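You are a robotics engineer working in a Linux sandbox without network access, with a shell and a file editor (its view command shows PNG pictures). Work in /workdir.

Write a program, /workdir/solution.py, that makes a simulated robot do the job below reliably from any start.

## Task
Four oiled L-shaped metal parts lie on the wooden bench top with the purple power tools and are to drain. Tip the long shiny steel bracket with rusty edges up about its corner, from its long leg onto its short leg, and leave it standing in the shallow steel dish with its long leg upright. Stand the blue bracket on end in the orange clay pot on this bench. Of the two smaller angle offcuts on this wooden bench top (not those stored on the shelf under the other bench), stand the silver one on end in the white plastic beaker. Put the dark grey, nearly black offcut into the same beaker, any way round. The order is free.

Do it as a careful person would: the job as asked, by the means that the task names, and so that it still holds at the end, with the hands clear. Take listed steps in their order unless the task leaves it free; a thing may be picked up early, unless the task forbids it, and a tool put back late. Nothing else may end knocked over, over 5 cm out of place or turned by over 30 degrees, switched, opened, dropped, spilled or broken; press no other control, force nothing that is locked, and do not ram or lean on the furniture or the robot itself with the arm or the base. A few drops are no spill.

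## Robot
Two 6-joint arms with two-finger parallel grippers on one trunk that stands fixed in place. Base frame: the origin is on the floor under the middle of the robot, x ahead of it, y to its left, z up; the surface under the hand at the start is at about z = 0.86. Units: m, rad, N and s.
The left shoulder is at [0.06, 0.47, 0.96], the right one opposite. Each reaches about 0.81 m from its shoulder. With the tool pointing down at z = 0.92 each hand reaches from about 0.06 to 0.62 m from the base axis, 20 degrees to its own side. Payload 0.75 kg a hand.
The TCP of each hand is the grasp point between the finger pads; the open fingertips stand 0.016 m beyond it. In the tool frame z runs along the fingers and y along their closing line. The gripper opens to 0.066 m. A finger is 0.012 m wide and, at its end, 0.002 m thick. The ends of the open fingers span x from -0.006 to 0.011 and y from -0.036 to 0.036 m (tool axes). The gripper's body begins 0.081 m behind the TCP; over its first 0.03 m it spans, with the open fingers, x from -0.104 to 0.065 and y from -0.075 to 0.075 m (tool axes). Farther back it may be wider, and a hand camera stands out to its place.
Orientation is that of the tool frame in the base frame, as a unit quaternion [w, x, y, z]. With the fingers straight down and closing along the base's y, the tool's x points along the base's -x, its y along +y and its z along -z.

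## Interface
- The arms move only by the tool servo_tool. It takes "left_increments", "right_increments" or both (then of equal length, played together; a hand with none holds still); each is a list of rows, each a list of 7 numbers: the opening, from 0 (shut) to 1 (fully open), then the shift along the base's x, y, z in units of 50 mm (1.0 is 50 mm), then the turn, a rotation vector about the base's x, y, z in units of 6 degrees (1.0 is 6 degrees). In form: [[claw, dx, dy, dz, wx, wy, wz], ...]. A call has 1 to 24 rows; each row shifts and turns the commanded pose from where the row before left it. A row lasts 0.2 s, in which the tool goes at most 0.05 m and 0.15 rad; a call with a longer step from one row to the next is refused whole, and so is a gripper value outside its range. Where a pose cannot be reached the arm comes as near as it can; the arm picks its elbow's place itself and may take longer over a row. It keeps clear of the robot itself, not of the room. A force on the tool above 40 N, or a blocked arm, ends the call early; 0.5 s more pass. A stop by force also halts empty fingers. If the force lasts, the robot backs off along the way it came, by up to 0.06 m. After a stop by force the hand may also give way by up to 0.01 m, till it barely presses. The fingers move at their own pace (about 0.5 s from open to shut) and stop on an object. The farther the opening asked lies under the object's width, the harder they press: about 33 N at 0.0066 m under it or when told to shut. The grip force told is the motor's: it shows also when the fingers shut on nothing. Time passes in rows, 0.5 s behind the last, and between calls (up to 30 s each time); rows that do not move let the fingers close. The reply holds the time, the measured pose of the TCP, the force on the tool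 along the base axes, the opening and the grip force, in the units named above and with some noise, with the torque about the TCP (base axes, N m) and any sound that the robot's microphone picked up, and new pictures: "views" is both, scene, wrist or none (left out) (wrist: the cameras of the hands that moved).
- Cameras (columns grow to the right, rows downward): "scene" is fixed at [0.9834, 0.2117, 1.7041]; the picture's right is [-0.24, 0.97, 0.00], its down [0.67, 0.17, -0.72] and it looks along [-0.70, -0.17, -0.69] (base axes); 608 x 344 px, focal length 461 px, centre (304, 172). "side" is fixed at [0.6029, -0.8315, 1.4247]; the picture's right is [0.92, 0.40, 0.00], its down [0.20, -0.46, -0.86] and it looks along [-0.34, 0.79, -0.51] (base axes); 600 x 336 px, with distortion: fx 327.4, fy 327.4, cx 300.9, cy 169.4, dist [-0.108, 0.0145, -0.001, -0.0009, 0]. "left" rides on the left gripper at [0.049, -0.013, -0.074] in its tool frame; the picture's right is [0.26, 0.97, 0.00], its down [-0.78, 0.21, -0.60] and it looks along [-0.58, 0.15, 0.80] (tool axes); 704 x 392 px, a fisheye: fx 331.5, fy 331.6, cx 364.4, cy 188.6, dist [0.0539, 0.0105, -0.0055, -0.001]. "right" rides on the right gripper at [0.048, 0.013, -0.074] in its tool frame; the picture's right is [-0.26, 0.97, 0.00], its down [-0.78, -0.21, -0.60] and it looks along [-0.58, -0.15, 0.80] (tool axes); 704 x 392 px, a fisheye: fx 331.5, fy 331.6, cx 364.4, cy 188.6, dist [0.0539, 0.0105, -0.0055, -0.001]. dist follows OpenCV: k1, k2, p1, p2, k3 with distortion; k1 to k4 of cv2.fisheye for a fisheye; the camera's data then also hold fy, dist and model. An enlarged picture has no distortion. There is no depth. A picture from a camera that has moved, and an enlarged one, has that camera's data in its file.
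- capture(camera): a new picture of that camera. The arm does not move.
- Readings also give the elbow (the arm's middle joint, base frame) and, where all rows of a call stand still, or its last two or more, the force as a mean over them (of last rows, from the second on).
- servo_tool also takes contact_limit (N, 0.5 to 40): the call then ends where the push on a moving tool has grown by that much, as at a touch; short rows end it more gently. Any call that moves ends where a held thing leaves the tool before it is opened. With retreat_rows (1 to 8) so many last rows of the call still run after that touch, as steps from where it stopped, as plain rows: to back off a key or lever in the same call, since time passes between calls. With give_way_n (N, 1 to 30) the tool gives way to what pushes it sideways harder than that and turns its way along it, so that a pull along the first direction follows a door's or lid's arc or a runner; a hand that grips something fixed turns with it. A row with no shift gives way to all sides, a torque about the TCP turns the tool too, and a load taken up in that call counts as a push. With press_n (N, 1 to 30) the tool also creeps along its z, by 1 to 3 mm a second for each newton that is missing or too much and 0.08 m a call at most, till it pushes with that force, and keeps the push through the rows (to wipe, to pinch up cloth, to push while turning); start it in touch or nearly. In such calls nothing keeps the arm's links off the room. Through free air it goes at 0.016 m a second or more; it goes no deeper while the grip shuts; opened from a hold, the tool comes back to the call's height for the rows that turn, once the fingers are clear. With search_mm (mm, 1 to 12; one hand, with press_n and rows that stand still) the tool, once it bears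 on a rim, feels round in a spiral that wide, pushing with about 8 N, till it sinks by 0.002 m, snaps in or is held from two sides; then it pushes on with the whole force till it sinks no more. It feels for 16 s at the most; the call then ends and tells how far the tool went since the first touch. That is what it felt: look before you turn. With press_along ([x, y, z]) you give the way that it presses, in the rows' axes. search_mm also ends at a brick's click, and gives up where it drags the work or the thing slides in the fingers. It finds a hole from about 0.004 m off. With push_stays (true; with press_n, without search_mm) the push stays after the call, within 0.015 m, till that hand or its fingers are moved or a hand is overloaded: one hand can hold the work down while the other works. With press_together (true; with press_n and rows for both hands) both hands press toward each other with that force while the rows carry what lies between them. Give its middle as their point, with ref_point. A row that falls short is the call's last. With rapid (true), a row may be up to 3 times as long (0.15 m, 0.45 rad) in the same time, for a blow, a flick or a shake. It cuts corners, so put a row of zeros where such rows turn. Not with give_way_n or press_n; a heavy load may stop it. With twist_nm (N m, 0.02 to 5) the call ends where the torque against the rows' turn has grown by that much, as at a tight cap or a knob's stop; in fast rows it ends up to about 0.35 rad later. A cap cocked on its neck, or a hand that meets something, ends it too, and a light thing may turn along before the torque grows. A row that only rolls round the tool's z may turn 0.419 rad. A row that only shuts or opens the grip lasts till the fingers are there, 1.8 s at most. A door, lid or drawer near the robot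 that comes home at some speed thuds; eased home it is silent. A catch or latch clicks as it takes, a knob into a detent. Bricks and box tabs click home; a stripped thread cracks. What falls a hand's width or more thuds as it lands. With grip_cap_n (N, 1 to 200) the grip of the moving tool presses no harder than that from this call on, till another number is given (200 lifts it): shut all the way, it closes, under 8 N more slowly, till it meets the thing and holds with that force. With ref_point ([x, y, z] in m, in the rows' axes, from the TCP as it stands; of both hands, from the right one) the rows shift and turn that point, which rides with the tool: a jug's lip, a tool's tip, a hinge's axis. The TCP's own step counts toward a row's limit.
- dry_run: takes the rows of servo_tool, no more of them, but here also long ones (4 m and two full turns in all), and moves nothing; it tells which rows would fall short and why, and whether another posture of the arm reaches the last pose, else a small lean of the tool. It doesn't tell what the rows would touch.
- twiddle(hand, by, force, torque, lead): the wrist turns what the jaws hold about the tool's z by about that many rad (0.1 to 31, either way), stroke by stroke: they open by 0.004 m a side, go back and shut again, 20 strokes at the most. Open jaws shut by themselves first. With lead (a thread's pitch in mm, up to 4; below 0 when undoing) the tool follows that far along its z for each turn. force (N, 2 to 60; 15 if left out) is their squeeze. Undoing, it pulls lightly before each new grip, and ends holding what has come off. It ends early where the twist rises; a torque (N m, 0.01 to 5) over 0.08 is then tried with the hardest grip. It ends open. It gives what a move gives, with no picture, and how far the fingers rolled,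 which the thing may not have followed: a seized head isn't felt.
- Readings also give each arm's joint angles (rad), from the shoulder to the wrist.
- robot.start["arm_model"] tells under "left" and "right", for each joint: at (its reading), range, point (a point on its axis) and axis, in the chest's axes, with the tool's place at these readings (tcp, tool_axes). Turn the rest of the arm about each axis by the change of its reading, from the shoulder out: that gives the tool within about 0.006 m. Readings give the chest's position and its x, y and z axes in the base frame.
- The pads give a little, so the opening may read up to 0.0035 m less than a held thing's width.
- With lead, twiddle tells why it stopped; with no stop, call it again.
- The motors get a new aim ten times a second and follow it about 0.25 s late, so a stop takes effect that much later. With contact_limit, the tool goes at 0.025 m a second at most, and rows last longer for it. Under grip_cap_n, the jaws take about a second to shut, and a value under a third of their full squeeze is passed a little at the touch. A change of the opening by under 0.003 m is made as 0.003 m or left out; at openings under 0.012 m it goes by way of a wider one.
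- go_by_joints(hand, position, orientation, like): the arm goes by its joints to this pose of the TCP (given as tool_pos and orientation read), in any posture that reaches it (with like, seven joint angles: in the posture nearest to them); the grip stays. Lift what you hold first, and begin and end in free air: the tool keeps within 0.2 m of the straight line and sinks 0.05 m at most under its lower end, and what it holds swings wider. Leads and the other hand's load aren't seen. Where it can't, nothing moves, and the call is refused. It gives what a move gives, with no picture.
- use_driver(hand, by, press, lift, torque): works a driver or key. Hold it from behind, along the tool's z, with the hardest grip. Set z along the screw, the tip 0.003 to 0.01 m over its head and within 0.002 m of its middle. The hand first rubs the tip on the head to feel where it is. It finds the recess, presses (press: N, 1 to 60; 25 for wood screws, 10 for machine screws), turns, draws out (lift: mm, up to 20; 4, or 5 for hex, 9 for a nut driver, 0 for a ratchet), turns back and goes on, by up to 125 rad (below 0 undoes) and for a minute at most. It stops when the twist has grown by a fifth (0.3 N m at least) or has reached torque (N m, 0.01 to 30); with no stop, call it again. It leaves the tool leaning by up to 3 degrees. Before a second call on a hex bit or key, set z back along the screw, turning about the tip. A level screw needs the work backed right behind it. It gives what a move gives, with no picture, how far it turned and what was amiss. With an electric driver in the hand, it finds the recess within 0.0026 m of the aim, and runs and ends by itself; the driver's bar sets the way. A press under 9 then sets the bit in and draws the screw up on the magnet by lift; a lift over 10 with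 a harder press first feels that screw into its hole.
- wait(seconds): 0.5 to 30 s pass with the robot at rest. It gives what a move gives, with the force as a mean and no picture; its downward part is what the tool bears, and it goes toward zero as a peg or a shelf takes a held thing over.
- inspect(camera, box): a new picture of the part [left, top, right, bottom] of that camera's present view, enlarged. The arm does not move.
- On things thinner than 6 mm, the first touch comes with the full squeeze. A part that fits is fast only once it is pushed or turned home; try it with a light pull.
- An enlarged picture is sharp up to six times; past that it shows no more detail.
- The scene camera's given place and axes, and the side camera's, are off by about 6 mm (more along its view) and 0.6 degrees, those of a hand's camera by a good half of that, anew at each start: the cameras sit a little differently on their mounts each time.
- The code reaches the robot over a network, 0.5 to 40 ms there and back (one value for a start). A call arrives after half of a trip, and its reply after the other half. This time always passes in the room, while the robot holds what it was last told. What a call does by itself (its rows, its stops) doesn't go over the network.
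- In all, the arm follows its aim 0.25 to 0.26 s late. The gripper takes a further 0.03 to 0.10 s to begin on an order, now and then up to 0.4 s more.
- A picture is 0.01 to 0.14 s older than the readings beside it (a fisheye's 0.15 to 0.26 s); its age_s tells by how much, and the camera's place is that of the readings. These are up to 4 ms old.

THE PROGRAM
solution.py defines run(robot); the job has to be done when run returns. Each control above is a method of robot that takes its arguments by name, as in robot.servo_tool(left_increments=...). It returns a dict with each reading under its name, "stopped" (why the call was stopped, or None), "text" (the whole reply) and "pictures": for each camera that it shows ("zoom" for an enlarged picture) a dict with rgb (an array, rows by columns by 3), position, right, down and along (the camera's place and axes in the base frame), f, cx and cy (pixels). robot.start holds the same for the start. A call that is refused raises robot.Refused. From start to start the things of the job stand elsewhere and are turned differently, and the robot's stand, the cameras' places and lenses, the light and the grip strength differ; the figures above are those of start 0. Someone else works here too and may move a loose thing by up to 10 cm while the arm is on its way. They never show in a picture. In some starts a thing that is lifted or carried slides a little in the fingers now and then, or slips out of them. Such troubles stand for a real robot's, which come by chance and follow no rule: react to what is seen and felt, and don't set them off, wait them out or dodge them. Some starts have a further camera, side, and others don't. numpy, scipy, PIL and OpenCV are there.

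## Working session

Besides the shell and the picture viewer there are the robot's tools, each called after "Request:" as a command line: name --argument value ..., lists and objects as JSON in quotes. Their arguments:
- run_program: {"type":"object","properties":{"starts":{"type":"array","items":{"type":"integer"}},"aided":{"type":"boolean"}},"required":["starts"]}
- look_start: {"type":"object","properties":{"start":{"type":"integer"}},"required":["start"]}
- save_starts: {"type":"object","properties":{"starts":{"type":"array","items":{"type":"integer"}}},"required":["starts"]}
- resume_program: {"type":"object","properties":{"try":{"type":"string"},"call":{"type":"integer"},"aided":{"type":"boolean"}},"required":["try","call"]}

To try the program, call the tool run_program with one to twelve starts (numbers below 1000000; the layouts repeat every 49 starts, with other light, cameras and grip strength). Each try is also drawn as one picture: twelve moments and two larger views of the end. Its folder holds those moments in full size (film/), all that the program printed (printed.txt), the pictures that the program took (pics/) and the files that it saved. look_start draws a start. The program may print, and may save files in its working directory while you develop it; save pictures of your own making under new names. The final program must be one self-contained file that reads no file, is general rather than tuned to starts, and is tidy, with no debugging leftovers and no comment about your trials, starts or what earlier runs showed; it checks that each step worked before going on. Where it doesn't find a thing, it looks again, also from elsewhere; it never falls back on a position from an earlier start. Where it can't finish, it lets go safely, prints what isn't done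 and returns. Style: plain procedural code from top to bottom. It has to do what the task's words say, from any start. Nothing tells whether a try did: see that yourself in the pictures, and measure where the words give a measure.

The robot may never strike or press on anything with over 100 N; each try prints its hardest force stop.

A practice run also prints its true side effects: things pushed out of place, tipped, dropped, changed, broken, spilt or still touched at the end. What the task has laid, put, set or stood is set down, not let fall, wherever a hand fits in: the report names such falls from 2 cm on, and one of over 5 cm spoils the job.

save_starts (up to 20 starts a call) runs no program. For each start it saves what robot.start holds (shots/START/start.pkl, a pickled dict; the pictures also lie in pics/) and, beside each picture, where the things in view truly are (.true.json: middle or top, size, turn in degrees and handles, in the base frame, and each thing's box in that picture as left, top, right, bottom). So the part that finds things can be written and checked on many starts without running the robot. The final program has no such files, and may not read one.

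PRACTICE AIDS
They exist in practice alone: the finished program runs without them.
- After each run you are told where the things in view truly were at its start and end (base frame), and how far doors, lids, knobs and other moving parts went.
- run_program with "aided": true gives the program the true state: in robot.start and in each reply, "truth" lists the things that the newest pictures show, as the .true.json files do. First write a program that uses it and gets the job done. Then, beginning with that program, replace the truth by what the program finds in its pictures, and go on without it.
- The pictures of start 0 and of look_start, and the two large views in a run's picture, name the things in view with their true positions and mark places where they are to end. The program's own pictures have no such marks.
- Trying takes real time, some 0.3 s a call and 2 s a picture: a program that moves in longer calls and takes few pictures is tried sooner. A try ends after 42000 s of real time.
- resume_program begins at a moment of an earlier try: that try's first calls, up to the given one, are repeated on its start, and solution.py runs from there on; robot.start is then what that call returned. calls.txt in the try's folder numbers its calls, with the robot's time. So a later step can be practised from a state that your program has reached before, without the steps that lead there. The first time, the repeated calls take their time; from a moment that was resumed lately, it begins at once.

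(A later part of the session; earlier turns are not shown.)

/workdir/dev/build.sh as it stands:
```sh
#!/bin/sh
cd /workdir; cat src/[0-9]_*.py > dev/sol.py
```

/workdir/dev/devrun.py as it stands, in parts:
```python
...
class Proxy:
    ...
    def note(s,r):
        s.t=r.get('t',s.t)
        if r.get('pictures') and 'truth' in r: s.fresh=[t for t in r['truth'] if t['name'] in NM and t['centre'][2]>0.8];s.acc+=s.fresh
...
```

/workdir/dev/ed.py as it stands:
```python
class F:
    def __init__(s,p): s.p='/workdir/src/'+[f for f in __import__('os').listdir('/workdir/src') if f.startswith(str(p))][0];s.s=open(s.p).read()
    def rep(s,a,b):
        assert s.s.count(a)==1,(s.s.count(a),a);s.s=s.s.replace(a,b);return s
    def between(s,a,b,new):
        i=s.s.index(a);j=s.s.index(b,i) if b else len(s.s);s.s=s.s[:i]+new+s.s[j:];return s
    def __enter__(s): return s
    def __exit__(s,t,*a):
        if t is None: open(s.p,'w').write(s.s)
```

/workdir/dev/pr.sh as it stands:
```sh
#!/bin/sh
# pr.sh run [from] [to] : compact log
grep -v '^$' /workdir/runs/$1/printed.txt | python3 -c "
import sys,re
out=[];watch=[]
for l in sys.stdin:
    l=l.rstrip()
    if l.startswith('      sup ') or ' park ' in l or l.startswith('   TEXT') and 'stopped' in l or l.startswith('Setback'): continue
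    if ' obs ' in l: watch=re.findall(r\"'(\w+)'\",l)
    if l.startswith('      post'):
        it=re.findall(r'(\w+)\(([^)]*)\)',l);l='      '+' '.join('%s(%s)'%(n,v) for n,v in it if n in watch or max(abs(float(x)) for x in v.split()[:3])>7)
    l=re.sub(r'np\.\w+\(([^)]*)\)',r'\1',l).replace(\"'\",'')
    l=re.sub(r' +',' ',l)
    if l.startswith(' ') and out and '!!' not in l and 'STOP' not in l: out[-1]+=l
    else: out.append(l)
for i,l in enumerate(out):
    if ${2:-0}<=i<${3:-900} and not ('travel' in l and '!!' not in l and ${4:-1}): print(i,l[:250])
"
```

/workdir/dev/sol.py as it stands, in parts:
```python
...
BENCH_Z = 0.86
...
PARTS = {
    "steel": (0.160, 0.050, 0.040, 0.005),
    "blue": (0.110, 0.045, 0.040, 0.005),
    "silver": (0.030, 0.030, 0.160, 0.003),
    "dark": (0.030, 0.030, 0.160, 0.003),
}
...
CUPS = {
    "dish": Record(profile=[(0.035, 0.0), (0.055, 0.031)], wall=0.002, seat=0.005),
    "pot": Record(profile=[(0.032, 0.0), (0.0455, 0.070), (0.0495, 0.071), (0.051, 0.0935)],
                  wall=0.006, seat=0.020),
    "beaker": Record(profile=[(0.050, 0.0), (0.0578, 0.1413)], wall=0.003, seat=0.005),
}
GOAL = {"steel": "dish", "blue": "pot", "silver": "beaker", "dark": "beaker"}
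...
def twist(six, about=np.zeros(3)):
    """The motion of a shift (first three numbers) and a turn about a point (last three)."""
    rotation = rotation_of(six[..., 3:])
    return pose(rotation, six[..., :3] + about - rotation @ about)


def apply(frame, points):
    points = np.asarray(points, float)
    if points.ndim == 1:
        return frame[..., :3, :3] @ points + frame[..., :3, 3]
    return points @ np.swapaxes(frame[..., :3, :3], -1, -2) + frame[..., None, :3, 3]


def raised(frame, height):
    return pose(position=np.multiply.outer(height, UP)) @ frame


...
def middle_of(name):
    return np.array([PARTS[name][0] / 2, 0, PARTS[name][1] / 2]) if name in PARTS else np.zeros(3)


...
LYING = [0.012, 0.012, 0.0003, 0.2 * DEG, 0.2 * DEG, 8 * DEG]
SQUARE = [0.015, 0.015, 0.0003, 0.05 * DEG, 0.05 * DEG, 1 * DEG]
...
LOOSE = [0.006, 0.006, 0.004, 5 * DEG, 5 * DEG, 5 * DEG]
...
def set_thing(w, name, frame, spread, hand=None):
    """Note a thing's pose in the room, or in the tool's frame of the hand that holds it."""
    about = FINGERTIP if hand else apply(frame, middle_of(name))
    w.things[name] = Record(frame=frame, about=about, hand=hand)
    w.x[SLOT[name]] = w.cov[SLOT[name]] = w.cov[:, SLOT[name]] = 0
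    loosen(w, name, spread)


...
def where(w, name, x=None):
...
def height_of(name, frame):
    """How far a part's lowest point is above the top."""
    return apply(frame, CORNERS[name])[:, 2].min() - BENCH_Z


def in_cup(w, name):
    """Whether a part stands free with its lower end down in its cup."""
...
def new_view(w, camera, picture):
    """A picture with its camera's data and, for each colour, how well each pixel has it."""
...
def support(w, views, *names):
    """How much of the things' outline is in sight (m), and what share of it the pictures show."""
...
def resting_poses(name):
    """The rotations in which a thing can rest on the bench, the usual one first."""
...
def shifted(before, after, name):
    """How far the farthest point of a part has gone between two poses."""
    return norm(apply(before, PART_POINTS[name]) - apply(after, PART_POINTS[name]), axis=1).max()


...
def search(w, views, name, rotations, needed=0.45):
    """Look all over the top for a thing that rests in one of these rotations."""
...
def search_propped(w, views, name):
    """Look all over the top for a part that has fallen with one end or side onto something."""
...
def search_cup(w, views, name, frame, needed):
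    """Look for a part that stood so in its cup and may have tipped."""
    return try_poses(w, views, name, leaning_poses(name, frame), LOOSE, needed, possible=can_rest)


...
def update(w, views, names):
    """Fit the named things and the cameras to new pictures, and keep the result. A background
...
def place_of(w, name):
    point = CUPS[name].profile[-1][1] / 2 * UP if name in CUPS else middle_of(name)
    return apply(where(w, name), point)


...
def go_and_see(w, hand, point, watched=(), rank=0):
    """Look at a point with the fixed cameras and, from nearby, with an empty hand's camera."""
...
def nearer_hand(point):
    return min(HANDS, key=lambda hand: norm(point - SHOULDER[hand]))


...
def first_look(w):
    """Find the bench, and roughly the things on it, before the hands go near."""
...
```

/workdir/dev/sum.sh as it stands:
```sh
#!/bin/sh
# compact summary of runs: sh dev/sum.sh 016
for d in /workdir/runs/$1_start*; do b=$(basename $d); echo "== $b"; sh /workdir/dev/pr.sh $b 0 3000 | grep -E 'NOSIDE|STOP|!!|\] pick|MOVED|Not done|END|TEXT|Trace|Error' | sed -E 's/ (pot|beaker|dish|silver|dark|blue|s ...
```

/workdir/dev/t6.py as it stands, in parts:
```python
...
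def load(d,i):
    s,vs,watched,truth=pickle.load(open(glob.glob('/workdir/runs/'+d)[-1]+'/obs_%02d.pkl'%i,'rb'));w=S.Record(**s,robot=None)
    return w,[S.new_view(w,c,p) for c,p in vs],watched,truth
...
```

```bash
cd /workdir/dev; export OMP_NUM_THREADS=1 OPENBLAS_NUM_THREADS=1; python - <<'E'
from ed import F
with F(5) as f:
    f.between("def seek(",None,'''def find_in_cup(w, views, name, frame):
    """Seek a part in its cup, if it was last over the cup or in it."""
    if GOAL.get(name) in w.things:
        if norm((apply(frame, middle_of(name)) - place_of(w, GOAL[name]))[:2]) < 0.07:
            drop = height_of(name, frame) - CUPS[GOAL[name]].seat
            note(w, views, name, search_cup(w, views, name, raised(frame, -drop), 0.4), LOOSE)


def seek(w, name, frame):
    """Look for a thing around the place where it was last; unless it shows plainly, look
    again from elsewhere."""
    point = np.append(apply(frame, middle_of(name))[:2], BENCH_Z + 0.03)
    views = []
    for rank in (0, 25):
        w.things.pop(name, None)
        views += go_and_see(w, nearer_hand(point), point, rank=rank)
        find_in_cup(w, views, name, frame)
        find_fallen(w, views, name)
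        if name in w.things:
            seen, share = support(w, views, name)
            if seen * (share - 0.35) > 0.25:
                return
''')
    f.between("def find(w","def first_look(",'''def note(w, views, name, frame, spread):
    """Note a thing at the pose that a search gave, if it gave one."""
    if frame is not None:
        set_thing(w, name, frame, spread)
        update(w, views, [name])


def find(w, views, name, rotations):
    note(w, views, name, search(w, views, name, rotations), SQUARE if name == "bench" else LYING)


def find_fallen(w, views, name):
    """Seek a missing thing that may lie any way up, or with one end or side on something."""
    find(w, views, name, resting_poses(name))
    if name in PARTS and (name not in w.things or support(w, views, name)[1] < 0.85):
        note(w, views, name, search_propped(w, views, name), LOOSE)


''')
E
sh build.sh; python unused.py | grep -v shadows
cat > q45.py <<'E'
# a part fallen into its cup: is it found there?
import sys,glob,os,pickle,numpy as np,sol as S
rng=np.random.default_rng(1);n=ok=0
for run in sorted(glob.glob('/workdir/runs/%s_start*'%sys.argv[1])):
    for f in sorted(glob.glob(run+'/obs_*.pkl')):
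        s,vs,wa,tr=pickle.load(open(f,'rb'));w=S.Record(**s,robot=None)
        names=[n for n in wa if n in S.PARTS and S.in_cup(w,n)]
        if not names or any(t.hand for t in w.things.values()) or rng.random()>.45: continue
        name=names[0];V=[S.new_view(w,c,p) for c,p in vs];S.update(w,V,list(w.things));own=S.support(w,V,name);P=S.where(w,name)
        w.things.pop(name);n+=1
        P0=S.twist(rng.standard_normal(6)*(.004,.004,0,0,0,.1),S.apply(P,S.middle_of(name)))@S.raised(P,.1)
        S.find_in_cup(w,V,name,P0);a=name in w.things and S.in_cup(w,name);S.find_fallen(w,V,name)
        if S.in_cup(w,name) and S.shifted(P,S.where(w,name),name)<.015: ok+=1
        else: print(os.path.basename(run),f[-6:-4],name,'own %.2f/%.2f'%own,a,S.in_cup(w,name),name in w.things and ('%.2f/%.2f'%S.support(w,V,name),round(S.shifted(P,S.where(w,name),name),3)),flush=True)
print('cases',n,ok)
E
(timeout 570 python q45.py 021 > /tmp/A.txt 2>&1 & timeout 570 python q45.py 019 > /tmp/B.txt 2>&1; wait); cat /tmp/A.txt /tmp/B.txt
```

```text
unused def run
021_start156 24 silver own 0.32/0.75 False False ('0.28/0.56', np.float64(0.196))
cases 27 26
019_start139 65 dark own 0.40/0.52 False False False
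019_start140 36 silver own 0.53/0.68 True True ('0.53/0.50', np.float64(0.023))
019_start144 24 dark own 0.56/0.65 False False False
019_start145 43 dark own 0.40/0.68 False False False
cases 26 22
```

```bash
cd /workdir; cat dev/opt.json | cut -c1-60
```

```text
{"mode": "full", "wrap": ["travel", "settle", "touch_down", 
```

Request:
run_program --starts '[159,160,161,162,163,164,165,166,167,168,169,170]' --aided true

```text
start 159: the program ran to its end; ended at 602 s after 460 calls; force stops 0; side effects: none; picture: runs/022_start159/film.png
truly, at the start (base frame, m): gate bracket middle [0.403, -0.135, 0.885], turned -89.0 degrees; steel parts dish middle [0.284, -0.299, 0.876], turned 166.0 degrees; powder coated bracket middle [0.409, 0.027, 0.882], turned -126.0 degrees; clay pot middle [0.431, 0.229, 0.906], turned 4.0 degrees; angle offcut middle [0.228, -0.009, 0.875], turned -102.0 degrees; plastic beaker middle [0.271, 0.209, 0.93], turned 79.0 degrees; angle offcut middle [0.314, 0.029, 0.875], turned -90.0 degrees; driver drill chuck middle [0.515, -0.085, 1.036], turned to 0.0 degrees (shut 0.0, open 360.0); heat gun trigger middle [0.55, -0.29, 0.992], slid to -0.0 (shut 0.0, open 0.007); left batten screw middle [0.515, 0.14, 0.904], slid to 0.0 (shut 0.0, open 0.02); middle batten screw middle [0.515, 0.07, 0.904], slid to 0.0 (shut 0.0, open 0.02); driver drill trigger middle [0.61, -0.12, 0.994], slid to -0.0 (shut 0.0, open 0.007); heat gun middle [0.555, -0.291, 0.99], turned -10.0 degrees; driver drill direction slider middle [0.629, -0.124, 1.01], slid to 0.0 (shut 0.0, open 0.006); driver drill middle [0.612, -0.121, 0.987], turned -20.0 degrees; right batten screw middle [0.515, 0.0, 0.884], slid to 0.02 (shut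 0.0, open 0.02)
truly, at the end (base frame, m): gate bracket middle [0.285, -0.3, 0.944], turned -85.0 degrees; steel parts dish middle [0.284, -0.299, 0.876], turned 166.0 degrees; powder coated bracket middle [0.426, 0.229, 0.941], turned -141.0 degrees; clay pot middle [0.425, 0.228, 0.906], turned 4.0 degrees; angle offcut middle [0.271, 0.185, 0.944], turned 163.0 degrees; plastic beaker middle [0.271, 0.209, 0.93], turned 79.0 degrees; angle offcut middle [0.294, 0.206, 0.944], turned 164.0 degrees; glue gun switch middle [0.62, -0.652, 1.077], turned to -25.0 degrees (shut -25.0, open 25.0); glue gun trigger middle [0.58, -0.65, 0.992], slid to -0.0 (shut 0.0, open 0.007); glue gun middle [0.61, -0.647, 0.987], turned 5.0 degrees; sponge middle [0.515, 0.48, 0.878]; spare trimmer guard middle [0.507, 0.67, 0.873], turned -90.0 degrees; heat gun trigger middle [0.55, -0.29, 0.992], slid to -0.0 (shut 0.0, open 0.007); spliced cable piece middle [0.55, -0.48, 0.864], turned -87.0 degrees; heat gun middle [0.555, -0.291, 0.99], turned -10.0 degrees; pack J release button middle [0.562, -0.652, 0.881], slid to -0.0 (shut 0.0, open 0.003)
truly, parts that move: driver drill chuck turns from 0 (shut) to 360 (open) degrees: 0 at the start, 0 to 0 on the way, 0 at the end; heat gun trigger slides from 0 (shut) to 7 (open) mm: -0 at the start, -0 to -0 on the way, -0 at the end; left batten screw slides from 0 (shut) to 20 (open) mm: 0 at the start, 0 to 0 on the way, 0 at the end; middle batten screw slides from 0 (shut) to 20 (open) mm: 0 at the start, 0 to 0 on the way, 0 at the end; driver drill trigger slides from 0 (shut) to 7 (open) mm: -0 at the start, -0 to -0 on the way, -0 at the end; driver drill direction slider slides from 0 (shut) to 6 (open) mm: 0 at the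 start, 0 to 0 on the way, 0 at the end; right batten screw slides from 0 (shut) to 20 (open) mm: 20 at the start, 20 to 20 on the way, 20 at the end; bits drawer slides from 0 (shut) to 350 (open) mm: 0 at the start, 0 to 0 on the way, 0 at the end

start 160: the program ran to its end; ended at 485 s after 355 calls; force stops 0; side effects: none; picture: runs/022_start160/film.png
truly, at the start (base frame, m): gate bracket middle [0.262, -0.23, 0.885], turned -121.0 degrees; steel parts dish middle [0.362, -0.506, 0.876], turned -56.0 degrees; powder coated bracket middle [0.424, 0.011, 0.882], turned -92.0 degrees; clay pot middle [0.435, 0.13, 0.906], turned -90.0 degrees; angle offcut middle [0.272, -0.003, 0.875], turned 85.0 degrees; plastic beaker middle [0.25, 0.212, 0.93], turned -16.0 degrees; angle offcut middle [0.335, -0.05, 0.875], turned -90.0 degrees; driver drill chuck middle [0.515, -0.186, 1.036], turned to 0.0 degrees (shut 0.0, open 360.0); driver drill trigger middle [0.61, -0.22, 0.994], slid to -0.0 (shut 0.0, open 0.007); heat gun trigger middle [0.55, -0.39, 0.992], slid to -0.0 (shut 0.0, open 0.007); driver drill middle [0.612, -0.221, 0.987], turned -20.0 degrees; sponge middle [0.515, 0.38, 0.878]; spare trimmer guard middle [0.508, 0.57, 0.873], turned -90.0 degrees; heat gun middle [0.555, -0.391, 0.99], turned -10.0 degrees; right batten screw middle [0.515, -0.1, 0.884], slid to 0.02 (shut 0.0, open 0.02); middle batten screw middle [0.515, -0.03, 0.904], slid to 0.0 (shut 0.0, open 0.02)
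truly, at the end (base frame, m): gate bracket middle [0.363, -0.504, 0.944], turned -161.0 degrees; steel parts dish middle [0.362, -0.506, 0.876], turned -56.0 degrees; powder coated bracket middle [0.435, 0.13, 0.941], turned -177.0 degrees; clay pot middle [0.435, 0.13, 0.906], turned -89.0 degrees; angle offcut middle [0.252, 0.192, 0.944], turned -42.0 degrees; plastic beaker middle [0.25, 0.212, 0.93], turned -16.0 degrees; angle offcut middle [0.27, 0.207, 0.944], turned 138.0 degrees; heat gun trigger middle [0.55, -0.39, 0.992], slid to -0.0 (shut 0.0, open 0.007); heat gun middle [0.555, -0.391, 0.99], turned -10.0 degrees; spare trimmer guard middle [0.508, 0.57, 0.873], turned -90.0 degrees; glue gun switch middle [0.62, -0.752, 1.077], turned to -25.0 degrees (shut -25.0, open 25.0); glue gun trigger middle [0.58, -0.75, 0.992], slid to -0.0 (shut 0.0, open 0.007); sponge middle [0.515, 0.38, 0.878]; spliced cable piece middle [0.55, -0.58, 0.864], turned -87.0 degrees; pack H release button middle [0.532, -0.387, 0.881], slid to -0.0 (shut 0.0, open 0.003); glue gun middle [0.61, -0.748, 0.987], turned 5.0 degrees
truly, parts that move: driver drill chuck turns from 0 (shut) to 360 (open) degrees: 0 at the start, 0 to 0 on the way, 0 at the end; driver drill trigger slides from 0 (shut) to 7 (open) mm: -0 at the start, -0 to -0 on the way, -0 at the end; heat gun trigger slides from 0 (shut) to 7 (open) mm: -0 at the start, -0 to -0 on the way, -0 at the end; right batten screw slides from 0 (shut) to 20 (open) mm: 20 at the start, 20 to 20 on the way, 20 at the end; middle batten screw slides from 0 (shut) to 20 (open) mm: 0 at the start, 0 to 0 on the way, 0 at the end; left batten screw slides from 0 (shut) to 20 (open) mm: 0 at the start, 0 to 0 on the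 way, 0 at the end; bits drawer slides from 0 (shut) to 350 (open) mm: 0 at the start, 0 to 0 on the way, 0 at the end; pack G release button slides from 0 (shut) to 3 (open) mm: -0 at the start, -0 to -0 on the way, -0 at the end

start 161: the program ran to its end; ended at 538 s after 404 calls; force stops 1, the hardest at 42 N; side effects: rinse beaker was pushed out of place; picture: runs/022_start161/film.png
truly, at the start (base frame, m): gate bracket middle [0.438, -0.19, 0.885], turned -165.0 degrees; steel parts dish middle [0.528, -0.356, 0.876], turned 162.0 degrees; powder coated bracket middle [0.51, 0.04, 0.882], turned 109.0 degrees; clay pot middle [0.535, 0.18, 0.906], turned -90.0 degrees; angle offcut middle [0.346, -0.006, 0.875], turned -121.0 degrees; plastic beaker middle [0.407, 0.286, 0.93], turned -180.0 degrees; angle offcut middle [0.435, 0.0, 0.875], turned -90.0 degrees; driver drill chuck middle [0.615, -0.135, 1.036], turned to 0.0 degrees (shut 0.0, open 360.0); sponge middle [0.615, 0.43, 0.878]
truly, at the end (base frame, m): gate bracket middle [0.526, -0.355, 0.944], turned -107.0 degrees; steel parts dish middle [0.528, -0.356, 0.876], turned 162.0 degrees; powder coated bracket middle [0.534, 0.177, 0.931], turned 69.0 degrees; clay pot middle [0.535, 0.18, 0.906], turned -90.0 degrees; angle offcut middle [0.428, 0.175, 0.944], turned 170.0 degrees; plastic beaker middle [0.414, 0.164, 0.93], turned 161.0 degrees; angle offcut middle [0.412, 0.141, 0.944], turned 170.0 degrees
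truly, parts that move: driver drill chuck turns from 0 (shut) to 360 (open) degrees: 0 at the start, 0 to 0 on the way, 0 at the end; bits drawer slides from 0 (shut) to 350 (open) mm: 0 at the start, 0 to 0 on the way, 0 at the end; driver drill trigger slides from 0 (shut) to 7 (open) mm: -0 at the start, -0 to -0 on the way, -0 at the end; heat gun trigger slides from 0 (shut) to 7 (open) mm: -0 at the start, -0 to -0 on the way, -0 at the end; middle batten screw slides from 0 (shut) to 20 (open) mm: 0 at the start, 0 to 0 on the way, 0 at the end; left batten screw slides from 0 (shut) to 20 (open) mm: 0 at the start, 0 to 0 on the way, 0 at the end; right batten screw slides from 0 (shut) to 20 (open) mm: 20 at the start, 20 to 20 on the way, 20 at the end; pack H release button slides from 0 (shut) to 3 (open) mm: -0 at the start, -0 to -0 on the way, -0 at the end

start 162: the program ran to its end; ended at 341 s after 286 calls; force stops 0; side effects: none; picture: runs/022_start162/film.png
truly, at the start (base frame, m): gate bracket middle [0.444, -0.127, 0.885], turned -59.0 degrees; steel parts dish middle [0.498, -0.325, 0.876], turned 136.0 degrees; powder coated bracket middle [0.551, 0.1, 0.882], turned -106.0 degrees; clay pot middle [0.59, 0.403, 0.906], turned 174.0 degrees; angle offcut middle [0.42, 0.112, 0.875], turned -74.0 degrees; plastic beaker middle [0.44, 0.418, 0.93], turned -74.0 degrees; angle offcut middle [0.485, 0.1, 0.875], turned -90.0 degrees
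truly, at the end (base frame, m): gate bracket middle [0.499, -0.326, 0.944], turned -87.0 degrees; steel parts dish middle [0.498, -0.325, 0.876], turned 136.0 degrees; powder coated bracket middle [0.591, 0.405, 0.94], turned -118.0 degrees; clay pot middle [0.59, 0.403, 0.906], turned 174.0 degrees; angle offcut middle [0.441, 0.395, 0.944], turned -128.0 degrees; plastic beaker middle [0.44, 0.418, 0.93], turned -74.0 degrees; angle offcut middle [0.457, 0.43, 0.944], turned -128.0 degrees
truly, parts that move: driver drill chuck turns from 0 (shut) to 360 (open) degrees: 0 at the start, 0 to 0 on the way, 0 at the end; heat gun trigger slides from 0 (shut) to 7 (open) mm: -0 at the start, -0 to -0 on the way, -0 at the end; pack H release button slides from 0 (shut) to 3 (open) mm: -0 at the start, -0 to -0 on the way, -0 at the end; driver drill trigger slides from 0 (shut) to 7 (open) mm: -0 at the start, -0 to -0 on the way, -0 at the end; right batten screw slides from 0 (shut) to 20 (open) mm: 20 at the start, 20 to 20 on the way, 20 at the end; left batten screw slides from 0 (shut) to 20 (open) mm: 0 at the start, 0 to 0 on the way, 0 at the end; middle batten screw slides from 0 (shut) to 20 (open) mm: 0 at the start, 0 to 0 on the way, 0 at the end; trimmer spares drawer slides from 0 (shut) to 350 (open) mm: 0 at the start, 0 to 0 on the way, 0 at the end

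start 163: the program ran to its end; ended at 489 s after 416 calls; force stops 0; side effects: none; picture: runs/022_start163/film.png
truly, at the start (base frame, m): gate bracket middle [0.447, -0.077, 0.885], turned -155.0 degrees; steel parts dish middle [0.52, -0.398, 0.876], turned 85.0 degrees; powder coated bracket middle [0.554, 0.134, 0.882], turned -85.0 degrees; clay pot middle [0.588, 0.346, 0.906], turned -57.0 degrees; angle offcut middle [0.412, 0.068, 0.875], turned -86.0 degrees; plastic beaker middle [0.421, 0.291, 0.93], turned 35.0 degrees; angle offcut middle [0.485, 0.1, 0.875], turned -90.0 degrees
truly, at the end (base frame, m): gate bracket middle [0.521, -0.399, 0.944], turned -144.0 degrees; steel parts dish middle [0.52, -0.398, 0.876], turned 85.0 degrees; powder coated bracket middle [0.588, 0.346, 0.941], turned -40.0 degrees; clay pot middle [0.589, 0.346, 0.906], turned -58.0 degrees; angle offcut middle [0.424, 0.267, 0.944], turned -164.0 degrees; plastic beaker middle [0.422, 0.291, 0.93], turned 35.0 degrees; angle offcut middle [0.437, 0.303, 0.944], turned -164.0 degrees
truly, parts that move: driver drill chuck turns from 0 (shut) to 360 (open) degrees: 0 at the start, 0 to 0 on the way, 0 at the end; driver drill trigger slides from 0 (shut) to 7 (open) mm: -0 at the start, -0 to -0 on the way, -0 at the end; bits drawer slides from 0 (shut) to 350 (open) mm: 0 at the start, 0 to 0 on the way, 0 at the end; pack H release button slides from 0 (shut) to 3 (open) mm: -0 at the start, -0 to -0 on the way, -0 at the end; right batten screw slides from 0 (shut) to 20 (open) mm: 20 at the start, 20 to 20 on the way, 20 at the end; pack G release button slides from 0 (shut) to 3 (open) mm: -0 at the start, -0 to -0 on the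 way, -0 at the end; heat gun trigger slides from 0 (shut) to 7 (open) mm: -0 at the start, -0 to -0 on the way, -0 at the end; middle batten screw slides from 0 (shut) to 20 (open) mm: 0 at the start, 0 to 0 on the way, 0 at the end

start 164: the program ran to its end; ended at 447 s after 342 calls; force stops 0; side effects: none; picture: runs/022_start164/film.png
truly, at the start (base frame, m): gate bracket middle [0.378, -0.216, 0.885], turned 137.0 degrees; steel parts dish middle [0.389, -0.427, 0.876], turned -50.0 degrees; powder coated bracket middle [0.487, 0.027, 0.882], turned -73.0 degrees; clay pot middle [0.488, 0.216, 0.906], turned 1.0 degrees; angle offcut middle [0.284, -0.043, 0.875], turned 91.0 degrees; plastic beaker middle [0.295, 0.229, 0.93], turned -2.0 degrees; angle offcut middle [0.403, 0.028, 0.875], turned 102.0 degrees; driver drill chuck middle [0.565, -0.136, 1.036], turned to 0.0 degrees (shut 0.0, open 360.0); sponge middle [0.565, 0.43, 0.878]; spare trimmer guard middle [0.558, 0.62, 0.873], turned -90.0 degrees; heat gun trigger middle [0.6, -0.34, 0.992], slid to -0.0 (shut 0.0, open 0.007); driver drill trigger middle [0.66, -0.17, 0.994], slid to -0.0 (shut 0.0, open 0.007); middle batten screw middle [0.565, 0.02, 0.904], slid to 0.0 (shut 0.0, open 0.02)
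truly, at the end (base frame, m): gate bracket middle [0.391, -0.426, 0.944], turned 75.0 degrees; steel parts dish middle [0.389, -0.427, 0.876], turned -50.0 degrees; powder coated bracket middle [0.49, 0.216, 0.938], turned 164.0 degrees; clay pot middle [0.489, 0.216, 0.906], turned 1.0 degrees; angle offcut middle [0.318, 0.231, 0.944], turned 125.0 degrees; plastic beaker middle [0.295, 0.229, 0.93], turned -2.0 degrees; angle offcut middle [0.278, 0.244, 0.944], turned 125.0 degrees; heat gun trigger middle [0.6, -0.34, 0.992], slid to -0.0 (shut 0.0, open 0.007); spare trimmer guard middle [0.558, 0.62, 0.873], turned -90.0 degrees; glue gun trigger middle [0.63, -0.7, 0.992], slid to -0.0 (shut 0.0, open 0.007); sponge middle [0.565, 0.43, 0.878]; glue gun switch middle [0.67, -0.702, 1.077], turned to -25.0 degrees (shut -25.0, open 25.0); heat gun middle [0.605, -0.341, 0.99], turned -10.0 degrees; glue gun middle [0.66, -0.698, 0.987], turned 5.0 degrees; spliced cable piece middle [0.6, -0.53, 0.864], turned -87.0 degrees
truly, parts that move: driver drill chuck turns from 0 (shut) to 360 (open) degrees: 0 at the start, 0 to 0 on the way, 0 at the end; heat gun trigger slides from 0 (shut) to 7 (open) mm: -0 at the start, -0 to -0 on the way, -0 at the end; driver drill trigger slides from 0 (shut) to 7 (open) mm: -0 at the start, -0 to -0 on the way, -0 at the end; middle batten screw slides from 0 (shut) to 20 (open) mm: 0 at the start, 0 to 0 on the way, 0 at the end; left batten screw slides from 0 (shut) to 20 (open) mm: 0 at the start, 0 to 0 on the way, 0 at the end; bits drawer slides from 0 (shut) to 350 (open) mm: 0 at the start, 0 to 0 on the way, 0 at the end; right batten screw slides from 0 (shut) to 20 (open) mm: 20 at the start, 20 to 20 on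 the way, 20 at the end; pack H release button slides from 0 (shut) to 3 (open) mm: -0 at the start, -0 to -0 on the way, -0 at the end

start 165: the program ran to its end; ended at 446 s after 349 calls; force stops 0; side effects: none; picture: runs/022_start165/film.png
truly, at the start (base frame, m): gate bracket middle [0.409, -0.158, 0.885], turned 165.0 degrees; steel parts dish middle [0.523, -0.326, 0.876], turned 51.0 degrees; powder coated bracket middle [0.565, 0.086, 0.882], turned -129.0 degrees; clay pot middle [0.589, 0.35, 0.906], turned 164.0 degrees; angle offcut middle [0.408, 0.046, 0.875], turned -102.0 degrees; plastic beaker middle [0.429, 0.302, 0.93], turned -123.0 degrees; angle offcut middle [0.482, 0.02, 0.875], turned 92.0 degrees
truly, at the end (base frame, m): gate bracket middle [0.522, -0.324, 0.944], turned 121.0 degrees; steel parts dish middle [0.523, -0.326, 0.876], turned 51.0 degrees; powder coated bracket middle [0.589, 0.347, 0.938], turned 98.0 degrees; clay pot middle [0.59, 0.35, 0.906], turned 163.0 degrees; angle offcut middle [0.414, 0.282, 0.944], turned -149.0 degrees; plastic beaker middle [0.429, 0.302, 0.93], turned -123.0 degrees; angle offcut middle [0.443, 0.313, 0.944], turned 31.0 degrees
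truly, parts that move: driver drill chuck turns from 0 (shut) to 360 (open) degrees: 0 at the start, 0 to 0 on the way, 0 at the end; heat gun trigger slides from 0 (shut) to 7 (open) mm: -0 at the start, -0 to -0 on the way, -0 at the end; pack H release button slides from 0 (shut) to 3 (open) mm: -0 at the start, -0 to -0 on the way, -0 at the end; right batten screw slides from 0 (shut) to 20 (open) mm: 20 at the start, 20 to 20 on the way, 20 at the end; pack G release button slides from 0 (shut) to 3 (open) mm: -0 at the start, -0 to -0 on the way, -0 at the end; driver drill trigger slides from 0 (shut) to 7 (open) mm: -0 at the start, -0 to -0 on the way, -0 at the end; driver drill direction slider slides from 0 (shut) to 6 (open) mm: 0 at the start, 0 to 0 on the way, 0 at the end; middle batten screw slides from 0 (shut) to 20 (open) mm: 0 at the start, 0 to 0 on the way, 0 at the end

start 166: the program ran to its end; ended at 800 s after 434 calls; force stops 0; side effects: powdered bracket on the floor; picture: runs/022_start166/film.png
truly, at the start (base frame, m): gate bracket middle [0.637, -0.138, 0.885], turned -100.0 degrees; steel parts dish middle [0.479, -0.317, 0.876], turned 174.0 degrees; powder coated bracket middle [0.629, 0.081, 0.882], turned -110.0 degrees; clay pot middle [0.635, 0.23, 0.906], turned -90.0 degrees; angle offcut middle [0.456, 0.014, 0.875], turned 106.0 degrees; plastic beaker middle [0.451, 0.268, 0.93], turned -2.0 degrees; angle offcut middle [0.535, 0.05, 0.875], turned -90.0 degrees
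truly, at the end (base frame, m): gate bracket middle [0.48, -0.318, 0.944], turned -111.0 degrees; steel parts dish middle [0.479, -0.317, 0.876], turned 174.0 degrees; powder coated bracket middle [0.089, 0.567, 0.022], turned 7.0 degrees; clay pot middle [0.635, 0.23, 0.906], turned -90.0 degrees; angle offcut middle [0.463, 0.28, 0.944], turned -99.0 degrees; plastic beaker middle [0.45, 0.268, 0.93], turned -2.0 degrees; angle offcut middle [0.436, 0.248, 0.944], turned 81.0 degrees
truly, parts that move: driver drill chuck turns from 0 (shut) to 360 (open) degrees: 0 at the start, 0 to 0 on the way, 0 at the end; heat gun trigger slides from 0 (shut) to 7 (open) mm: -0 at the start, -0 to -0 on the way, -0 at the end; pack H release button slides from 0 (shut) to 3 (open) mm: -0 at the start, -0 to -0 on the way, -0 at the end; bits drawer slides from 0 (shut) to 350 (open) mm: 0 at the start, 0 to 0 on the way, 0 at the end; right batten screw slides from 0 (shut) to 20 (open) mm: 20 at the start, 20 to 20 on the way, 20 at the end; left batten screw slides from 0 (shut) to 20 (open) mm: 0 at the start, 0 to 0 on the way, 0 at the end; middle batten screw slides from 0 (shut) to 20 (open) mm: 0 at the start, 0 to 0 on the way, 0 at the end; trimmer spares drawer slides from 0 (shut) to 350 (open) mm: 0 at the start, 0 to 0 on the way, 0 at the end

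start 167: the program ran to its end; ended at 555 s after 450 calls; force stops 0; side effects: none; picture: runs/022_start167/film.png
truly, at the start (base frame, m): gate bracket middle [0.261, -0.169, 0.885], turned 33.0 degrees; steel parts dish middle [0.341, -0.362, 0.876], turned 100.0 degrees; powder coated bracket middle [0.425, 0.027, 0.882], turned 63.0 degrees; clay pot middle [0.435, 0.293, 0.906], turned -44.0 degrees; angle offcut middle [0.258, 0.021, 0.875], turned 85.0 degrees; plastic beaker middle [0.268, 0.233, 0.93], turned -36.0 degrees; angle offcut middle [0.349, 0.035, 0.875], turned -94.0 degrees; heat gun middle [0.555, -0.291, 0.99], turned -10.0 degrees; glue gun trigger middle [0.58, -0.65, 0.992], slid to -0.0 (shut 0.0, open 0.007); driver drill chuck middle [0.515, -0.085, 1.036], turned to 0.0 degrees (shut 0.0, open 360.0); glue gun switch middle [0.62, -0.652, 1.077], turned to -25.0 degrees (shut -25.0, open 25.0); spliced cable piece middle [0.55, -0.48, 0.864], turned -87.0 degrees; glue gun middle [0.61, -0.647, 0.987], turned 5.0 degrees; left batten screw middle [0.515, 0.14, 0.904], slid to 0.0 (shut 0.0, open 0.02); middle batten screw middle [0.515, 0.07, 0.904], slid to 0.0 (shut 0.0, open 0.02); spliced cable piece middle [0.59, -0.48, 0.864], turned -87.0 degrees
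truly, at the end (base frame, m): gate bracket middle [0.34, -0.36, 0.944], turned 5.0 degrees; steel parts dish middle [0.341, -0.362, 0.876], turned 100.0 degrees; powder coated bracket middle [0.436, 0.293, 0.937], turned 154.0 degrees; clay pot middle [0.436, 0.294, 0.906], turned -45.0 degrees; angle offcut middle [0.269, 0.21, 0.944], turned 176.0 degrees; plastic beaker middle [0.269, 0.233, 0.93], turned -36.0 degrees; angle offcut middle [0.29, 0.229, 0.944], turned 176.0 degrees; glue gun switch middle [0.62, -0.652, 1.077], turned to -25.0 degrees (shut -25.0, open 25.0); glue gun trigger middle [0.58, -0.65, 0.992], slid to -0.0 (shut 0.0, open 0.007); glue gun middle [0.61, -0.647, 0.987], turned 5.0 degrees; sponge middle [0.515, 0.48, 0.878]; spare trimmer guard middle [0.507, 0.67, 0.873], turned -90.0 degrees; heat gun trigger middle [0.55, -0.29, 0.992], slid to -0.0 (shut 0.0, open 0.007); spliced cable piece middle [0.55, -0.48, 0.864], turned -87.0 degrees; heat gun middle [0.555, -0.291, 0.99], turned -10.0 degrees; pack J release button middle [0.562, -0.652, 0.881], slid to -0.0 (shut 0.0, open 0.003)
truly, parts that move: glue gun trigger slides from 0 (shut) to 7 (open) mm: -0 at the start, -0 to -0 on the way, -0 at the end; driver drill chuck turns from 0 (shut) to 360 (open) degrees: 0 at the start, 0 to 0 on the way, 0 at the end; glue gun switch turns from -25 (shut) to 25 (open) degrees: -25 at the start, -25 to -25 on the way, -25 at the end; left batten screw slides from 0 (shut) to 20 (open) mm: 0 at the start, 0 to 0 on the way, 0 at the end; middle batten screw slides from 0 (shut) to 20 (open) mm: 0 at the start, 0 to 0 on the way, 0 at the end; pack J release button slides from 0 (shut) to 3 (open) mm: -0 at the start, -0 to -0 on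 the way, -0 at the end; driver drill trigger slides from 0 (shut) to 7 (open) mm: -0 at the start, -0 to -0 on the way, -0 at the end; driver drill direction slider slides from 0 (shut) to 6 (open) mm: 0 at the start, 0 to 0 on the way, 0 at the end

start 168: the program ran to its end; ended at 385 s after 273 calls; force stops 0; side effects: none; picture: runs/022_start168/film.png
truly, at the start (base frame, m): gate bracket middle [0.424, -0.14, 0.885], turned -99.0 degrees; steel parts dish middle [0.573, -0.34, 0.876], turned -172.0 degrees; powder coated bracket middle [0.563, 0.143, 0.882], turned -110.0 degrees; clay pot middle [0.591, 0.376, 0.906], turned 92.0 degrees; angle offcut middle [0.395, 0.102, 0.875], turned -87.0 degrees; plastic beaker middle [0.444, 0.36, 0.93], turned 85.0 degrees; angle offcut middle [0.485, 0.1, 0.875], turned -90.0 degrees; driver drill chuck middle [0.665, -0.035, 1.036], turned to 0.0 degrees (shut 0.0, open 360.0)
truly, at the end (base frame, m): gate bracket middle [0.573, -0.339, 0.944], turned -106.0 degrees; steel parts dish middle [0.573, -0.34, 0.876], turned -172.0 degrees; powder coated bracket middle [0.592, 0.372, 0.941], turned 96.0 degrees; clay pot middle [0.592, 0.375, 0.906], turned 92.0 degrees; angle offcut middle [0.462, 0.366, 0.944], turned 129.0 degrees; plastic beaker middle [0.444, 0.36, 0.93], turned 86.0 degrees; angle offcut middle [0.445, 0.332, 0.944], turned 129.0 degrees
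truly, parts that move: driver drill chuck turns from 0 (shut) to 360 (open) degrees: 0 at the start, 0 to 0 on the way, 0 at the end; heat gun trigger slides from 0 (shut) to 7 (open) mm: -0 at the start, -0 to -0 on the way, -0 at the end; pack H release button slides from 0 (shut) to 3 (open) mm: -0 at the start, -0 to -0 on the way, -0 at the end; driver drill trigger slides from 0 (shut) to 7 (open) mm: -0 at the start, -0 to -0 on the way, -0 at the end; bits drawer slides from 0 (shut) to 350 (open) mm: 0 at the start, 0 to 0 on the way, 0 at the end; right batten screw slides from 0 (shut) to 20 (open) mm: 20 at the start, 20 to 20 on the way, 20 at the end; left batten screw slides from 0 (shut) to 20 (open) mm: 0 at the start, 0 to 0 on the way, 0 at the end; middle batten screw slides from 0 (shut) to 20 (open) mm: 0 at the start, 0 to 0 on the way, 0 at the end

start 169: the program ran to its end; ended at 336 s after 277 calls; force stops 0; side effects: none; picture: runs/022_start169/film.png
truly, at the start (base frame, m): gate bracket middle [0.4, -0.123, 0.885], turned -115.0 degrees; steel parts dish middle [0.471, -0.356, 0.876], turned 56.0 degrees; powder coated bracket middle [0.571, 0.095, 0.882], turned 85.0 degrees; clay pot middle [0.585, 0.28, 0.906], turned -90.0 degrees; angle offcut middle [0.42, 0.1, 0.875], turned -90.0 degrees; plastic beaker middle [0.422, 0.388, 0.93], turned -87.0 degrees; angle offcut middle [0.478, 0.136, 0.875], turned -82.0 degrees; driver drill chuck middle [0.665, -0.035, 1.036], turned to 0.0 degrees (shut 0.0, open 360.0)
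truly, at the end (base frame, m): gate bracket middle [0.472, -0.354, 0.944], turned -147.0 degrees; steel parts dish middle [0.471, -0.356, 0.876], turned 56.0 degrees; powder coated bracket middle [0.586, 0.278, 0.941], turned 123.0 degrees; clay pot middle [0.585, 0.28, 0.906], turned -90.0 degrees; angle offcut middle [0.438, 0.398, 0.944], turned -169.0 degrees; plastic beaker middle [0.422, 0.388, 0.93], turned -87.0 degrees; angle offcut middle [0.438, 0.37, 0.944], turned -169.0 degrees
truly, parts that move: driver drill chuck turns from 0 (shut) to 360 (open) degrees: 0 at the start, 0 to 0 on the way, 0 at the end; heat gun trigger slides from 0 (shut) to 7 (open) mm: -0 at the start, -0 to -0 on the way, -0 at the end; pack H release button slides from 0 (shut) to 3 (open) mm: -0 at the start, -0 to -0 on the way, -0 at the end; driver drill trigger slides from 0 (shut) to 7 (open) mm: -0 at the start, -0 to -0 on the way, -0 at the end; right batten screw slides from 0 (shut) to 20 (open) mm: 20 at the start, 20 to 20 on the way, 20 at the end; left batten screw slides from 0 (shut) to 20 (open) mm: 0 at the start, 0 to 0 on the way, 0 at the end; middle batten screw slides from 0 (shut) to 20 (open) mm: 0 at the start, 0 to 0 on the way, 0 at the end; trimmer spares drawer slides from 0 (shut) to 350 (open) mm: 0 at the start, 0 to 0 on the way, 0 at the end

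start 170: the program ran to its end; ended at 397 s after 331 calls; force stops 0; side effects: none; picture: runs/022_start170/film.png
truly, at the start (base frame, m): gate bracket middle [0.466, -0.191, 0.885], turned -73.0 degrees; steel parts dish middle [0.475, -0.361, 0.876], turned -103.0 degrees; powder coated bracket middle [0.58, 0.139, 0.882], turned 107.0 degrees; clay pot middle [0.589, 0.326, 0.906], turned -180.0 degrees; angle offcut middle [0.386, 0.049, 0.875], turned -69.0 degrees; plastic beaker middle [0.432, 0.315, 0.93], turned 80.0 degrees; angle offcut middle [0.469, -0.013, 0.875], turned -87.0 degrees
truly, at the end (base frame, m): gate bracket middle [0.476, -0.362, 0.944], turned -61.0 degrees; steel parts dish middle [0.475, -0.361, 0.876], turned -103.0 degrees; powder coated bracket middle [0.592, 0.326, 0.941], turned -173.0 degrees; clay pot middle [0.59, 0.326, 0.906], turned -180.0 degrees; angle offcut middle [0.474, 0.388, 0.944], turned -159.0 degrees; plastic beaker middle [0.458, 0.406, 0.93], turned 79.0 degrees; angle offcut middle [0.475, 0.421, 0.944], turned -159.0 degrees
truly, parts that move: driver drill chuck turns from 0 (shut) to 360 (open) degrees: 0 at the start, 0 to 0 on the way, 0 at the end; right batten screw slides from 0 (shut) to 20 (open) mm: 20 at the start, 20 to 20 on the way, 20 at the end; pack H release button slides from 0 (shut) to 3 (open) mm: -0 at the start, -0 to -0 on the way, -0 at the end; driver drill trigger slides from 0 (shut) to 7 (open) mm: -0 at the start, -0 to -0 on the way, -0 at the end; bits drawer slides from 0 (shut) to 350 (open) mm: 0 at the start, 0 to 0 on the way, 0 at the end; pack G release button slides from 0 (shut) to 3 (open) mm: -0 at the start, -0 to -0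 on the way, -0 at the end; heat gun trigger slides from 0 (shut) to 7 (open) mm: -0 at the start, -0 to -0 on the way, -0 at the end; left batten screw slides from 0 (shut) to 20 (open) mm: 0 at the start, 0 to 0 on the way, 0 at the end
```

```bash
cd /workdir; sh dev/sum.sh 022 | sed -E 's/stopped in row//; s/the held thing left the tool;/LEFT/' | grep -v '!! travel: [0-9 ]*(.*LEFT' | cut -c1-200
```

```text
== 022_start159
12:shift steel r c2.0; 29:tip steel r c0.6; 53:shift blue l c2.6; 69:tip blue l c1.3; 
88  !! touch_down: felt nothing underneath
89  !! stand_in_cup: felt nothing underneath
93 [244 t319] obs 31 [blue, pot] MOVED [blue] 0.80/0.91 1.20/0.88 corner [438 241 135] grip [64 -1 9] up 9
105:shift dark r c3.7; 121:stand dark l c2.4; 141:shift silver r c3.5; 157:stand silver l c2.6; 
192 END calls 460 t 602.5 real 980
== 022_start160
12:tip steel r c1.5; 37:stand dark l c2.9; 
47 [99 t122] obs 16 [dark, beaker] MOVED [dark] 0.45/0.84 1.24/0.91 up 2
57:shift silver r c4.1; 
64  STOPPED call 140  7 (right hand): LEFT 
70:shift silver r c4.4; 85:stand silver l c2.9; 105:shift blue r c2.7; 121:tip blue l c1.9; 
161 END calls 355 t 485.3 real 831
== 022_start161
12:stand silver l c2.2; 
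15  STOPPED call 23  4 (left hand): the force on the tool passed its limit at 42 N (the readings are from after the 
16  !! pick:  4 (left hand): the force on the tool passed its limit at 42 N (the readings are from after the stop); 
19:stand silver l c2.7; 
21 [28 t41] obs 5 [silver] MOVED [beaker] 0.94/0.94
22  !! pick: no room for the fingers at the silver offcut
25:tip steel r c3.5; 50:shift silver r c3.8; 65:stand silver l c2.4; 85:shift dark r c4.2; 101:stand dark l c2.9; 121:shift blue l c9.1; 137:tip blue l c1.4; 
176 END calls 404 t 537.6 real 909
== 022_start162
12:tip steel r c1.4; 37:stand dark l c2.3; 57:stand silver l c2.2; 76:shift blue l c2.1; 91:tip blue l c1.3; 
130 END calls 286 t 341.3 real 588
== 022_start163
12:shift steel r c2.5; 29:tip steel r c0.8; 53:shift dark l c3.8; 69:stand dark l c2.3; 88:shift silver l c3.8; 103:stand silver l c2.8; 122:shift blue l c3.8; 137:tip blue l c2.9; 
176 END calls 416 t 489.0 real 849
== 022_start164
12:stand silver l c2.7; 31:tip steel r c0.8; 56:shift dark l c3.9; 72:stand dark l c2.4; 91:shift blue r c3.1; 107:tip blue l c2.1; 
147 END calls 342 t 447.4 real 784
== 022_start165
12:stand dark l c2.3; 31:stand silver l c4.1; 50:shift steel r c2.2; 67:tip steel r c0.7; 91:shift blue l c2.5; 
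94 [230 t295] obs 30 [blue] MOVED [blue] 0.61/0.88 corner [525 95 0]
95  !! pick: the blue bracket isnt where it was
98:shift blue l c2.2; 113:tip blue l c1.7; 
152 END calls 349 t 445.5 real 768
== 022_start166
12:stand silver l c2.7; 31:stand dark l c4.6; 
42 [98 t134] obs 14 [dark, beaker] MOVED [dark] 0.43/0.73 1.16/0.98 up 12
43  !! stand_in_cup: cant line up with the beaker
57:shift blue l c5.3; 72:tip blue l c3.0; 
88  STOPPED call 215  8 (left hand): LEFT 
90  !! stand_in_cup:  8 (left hand): LEFT 
120:shift steel r c6.3; 136:tip steel r c1.3; 
191 Not done: the blue bracket standing in the clay pot
194 END calls 434 t 799.9 real 1458
== 022_start167
12:tip steel r c0.7; 
15 [24 t49] obs 4 [steel] MOVED [steel] 1.89/0.71 corner [ 328 -126 0]
37:shift blue l c2.7; 53:tip blue l c1.2; 
72  !! touch_down: felt nothing underneath
73  !! stand_in_cup: felt nothing underneath
77 [185 t243] obs 26 [blue, pot] MOVED [blue] 0.70/0.91 1.00/0.88 corner [433 280 142] grip [56 1 5] up 7
78  !! stand_in_cup: no way into the clay pot
88:tip blue l c1.5; 111:shift dark l c3.6; 126:stand dark l c2.3; 145:shift silver l c3.7; 160:stand silver l c2.3; 
194 END calls 450 t 554.9 real 958
== 022_start168
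0 NOSIDE
13:tip steel r c1.1; 
16 [20 t41] obs 4 [steel] MOVED [steel] 1.29/0.92 corner [ 404 -272 0]
17  !! pick: the steel bracket isnt where it was
20:tip steel r c0.8; 
28  STOPPED call 36  10 (right hand): LEFT 
29  !! tip_up:  10 (right hand): LEFT 
35:tip steel r c0.8; 59:stand silver l c2.3; 79:stand dark l c4.3; 98:shift blue l c2.0; 113:tip blue l c1.4; 
152 END calls 273 t 385.0 real 625
== 022_start169
12:stand silver l c2.3; 31:tip steel r c2.1; 
34 [66 t102] obs 10 [steel] MOVED [steel] 2.07/0.62 corner [ 404 -251 0]
35  !! pick: the steel bracket isnt where it was
38:tip steel r c1.2; 62:stand dark l c4.1; 82:shift blue l c3.0; 97:tip blue l c2.4; 
136 END calls 277 t 335.8 real 598
== 022_start170
12:stand dark l c2.3; 
14 [22 t40] obs 4 [dark] MOVED [beaker] 1.00/0.95
31:stand silver l c2.5; 50:shift steel r c2.0; 67:tip steel r c0.8; 91:shift blue l c2.3; 107:tip blue l c1.4; 
146 END calls 331 t 397.1 real 680
```

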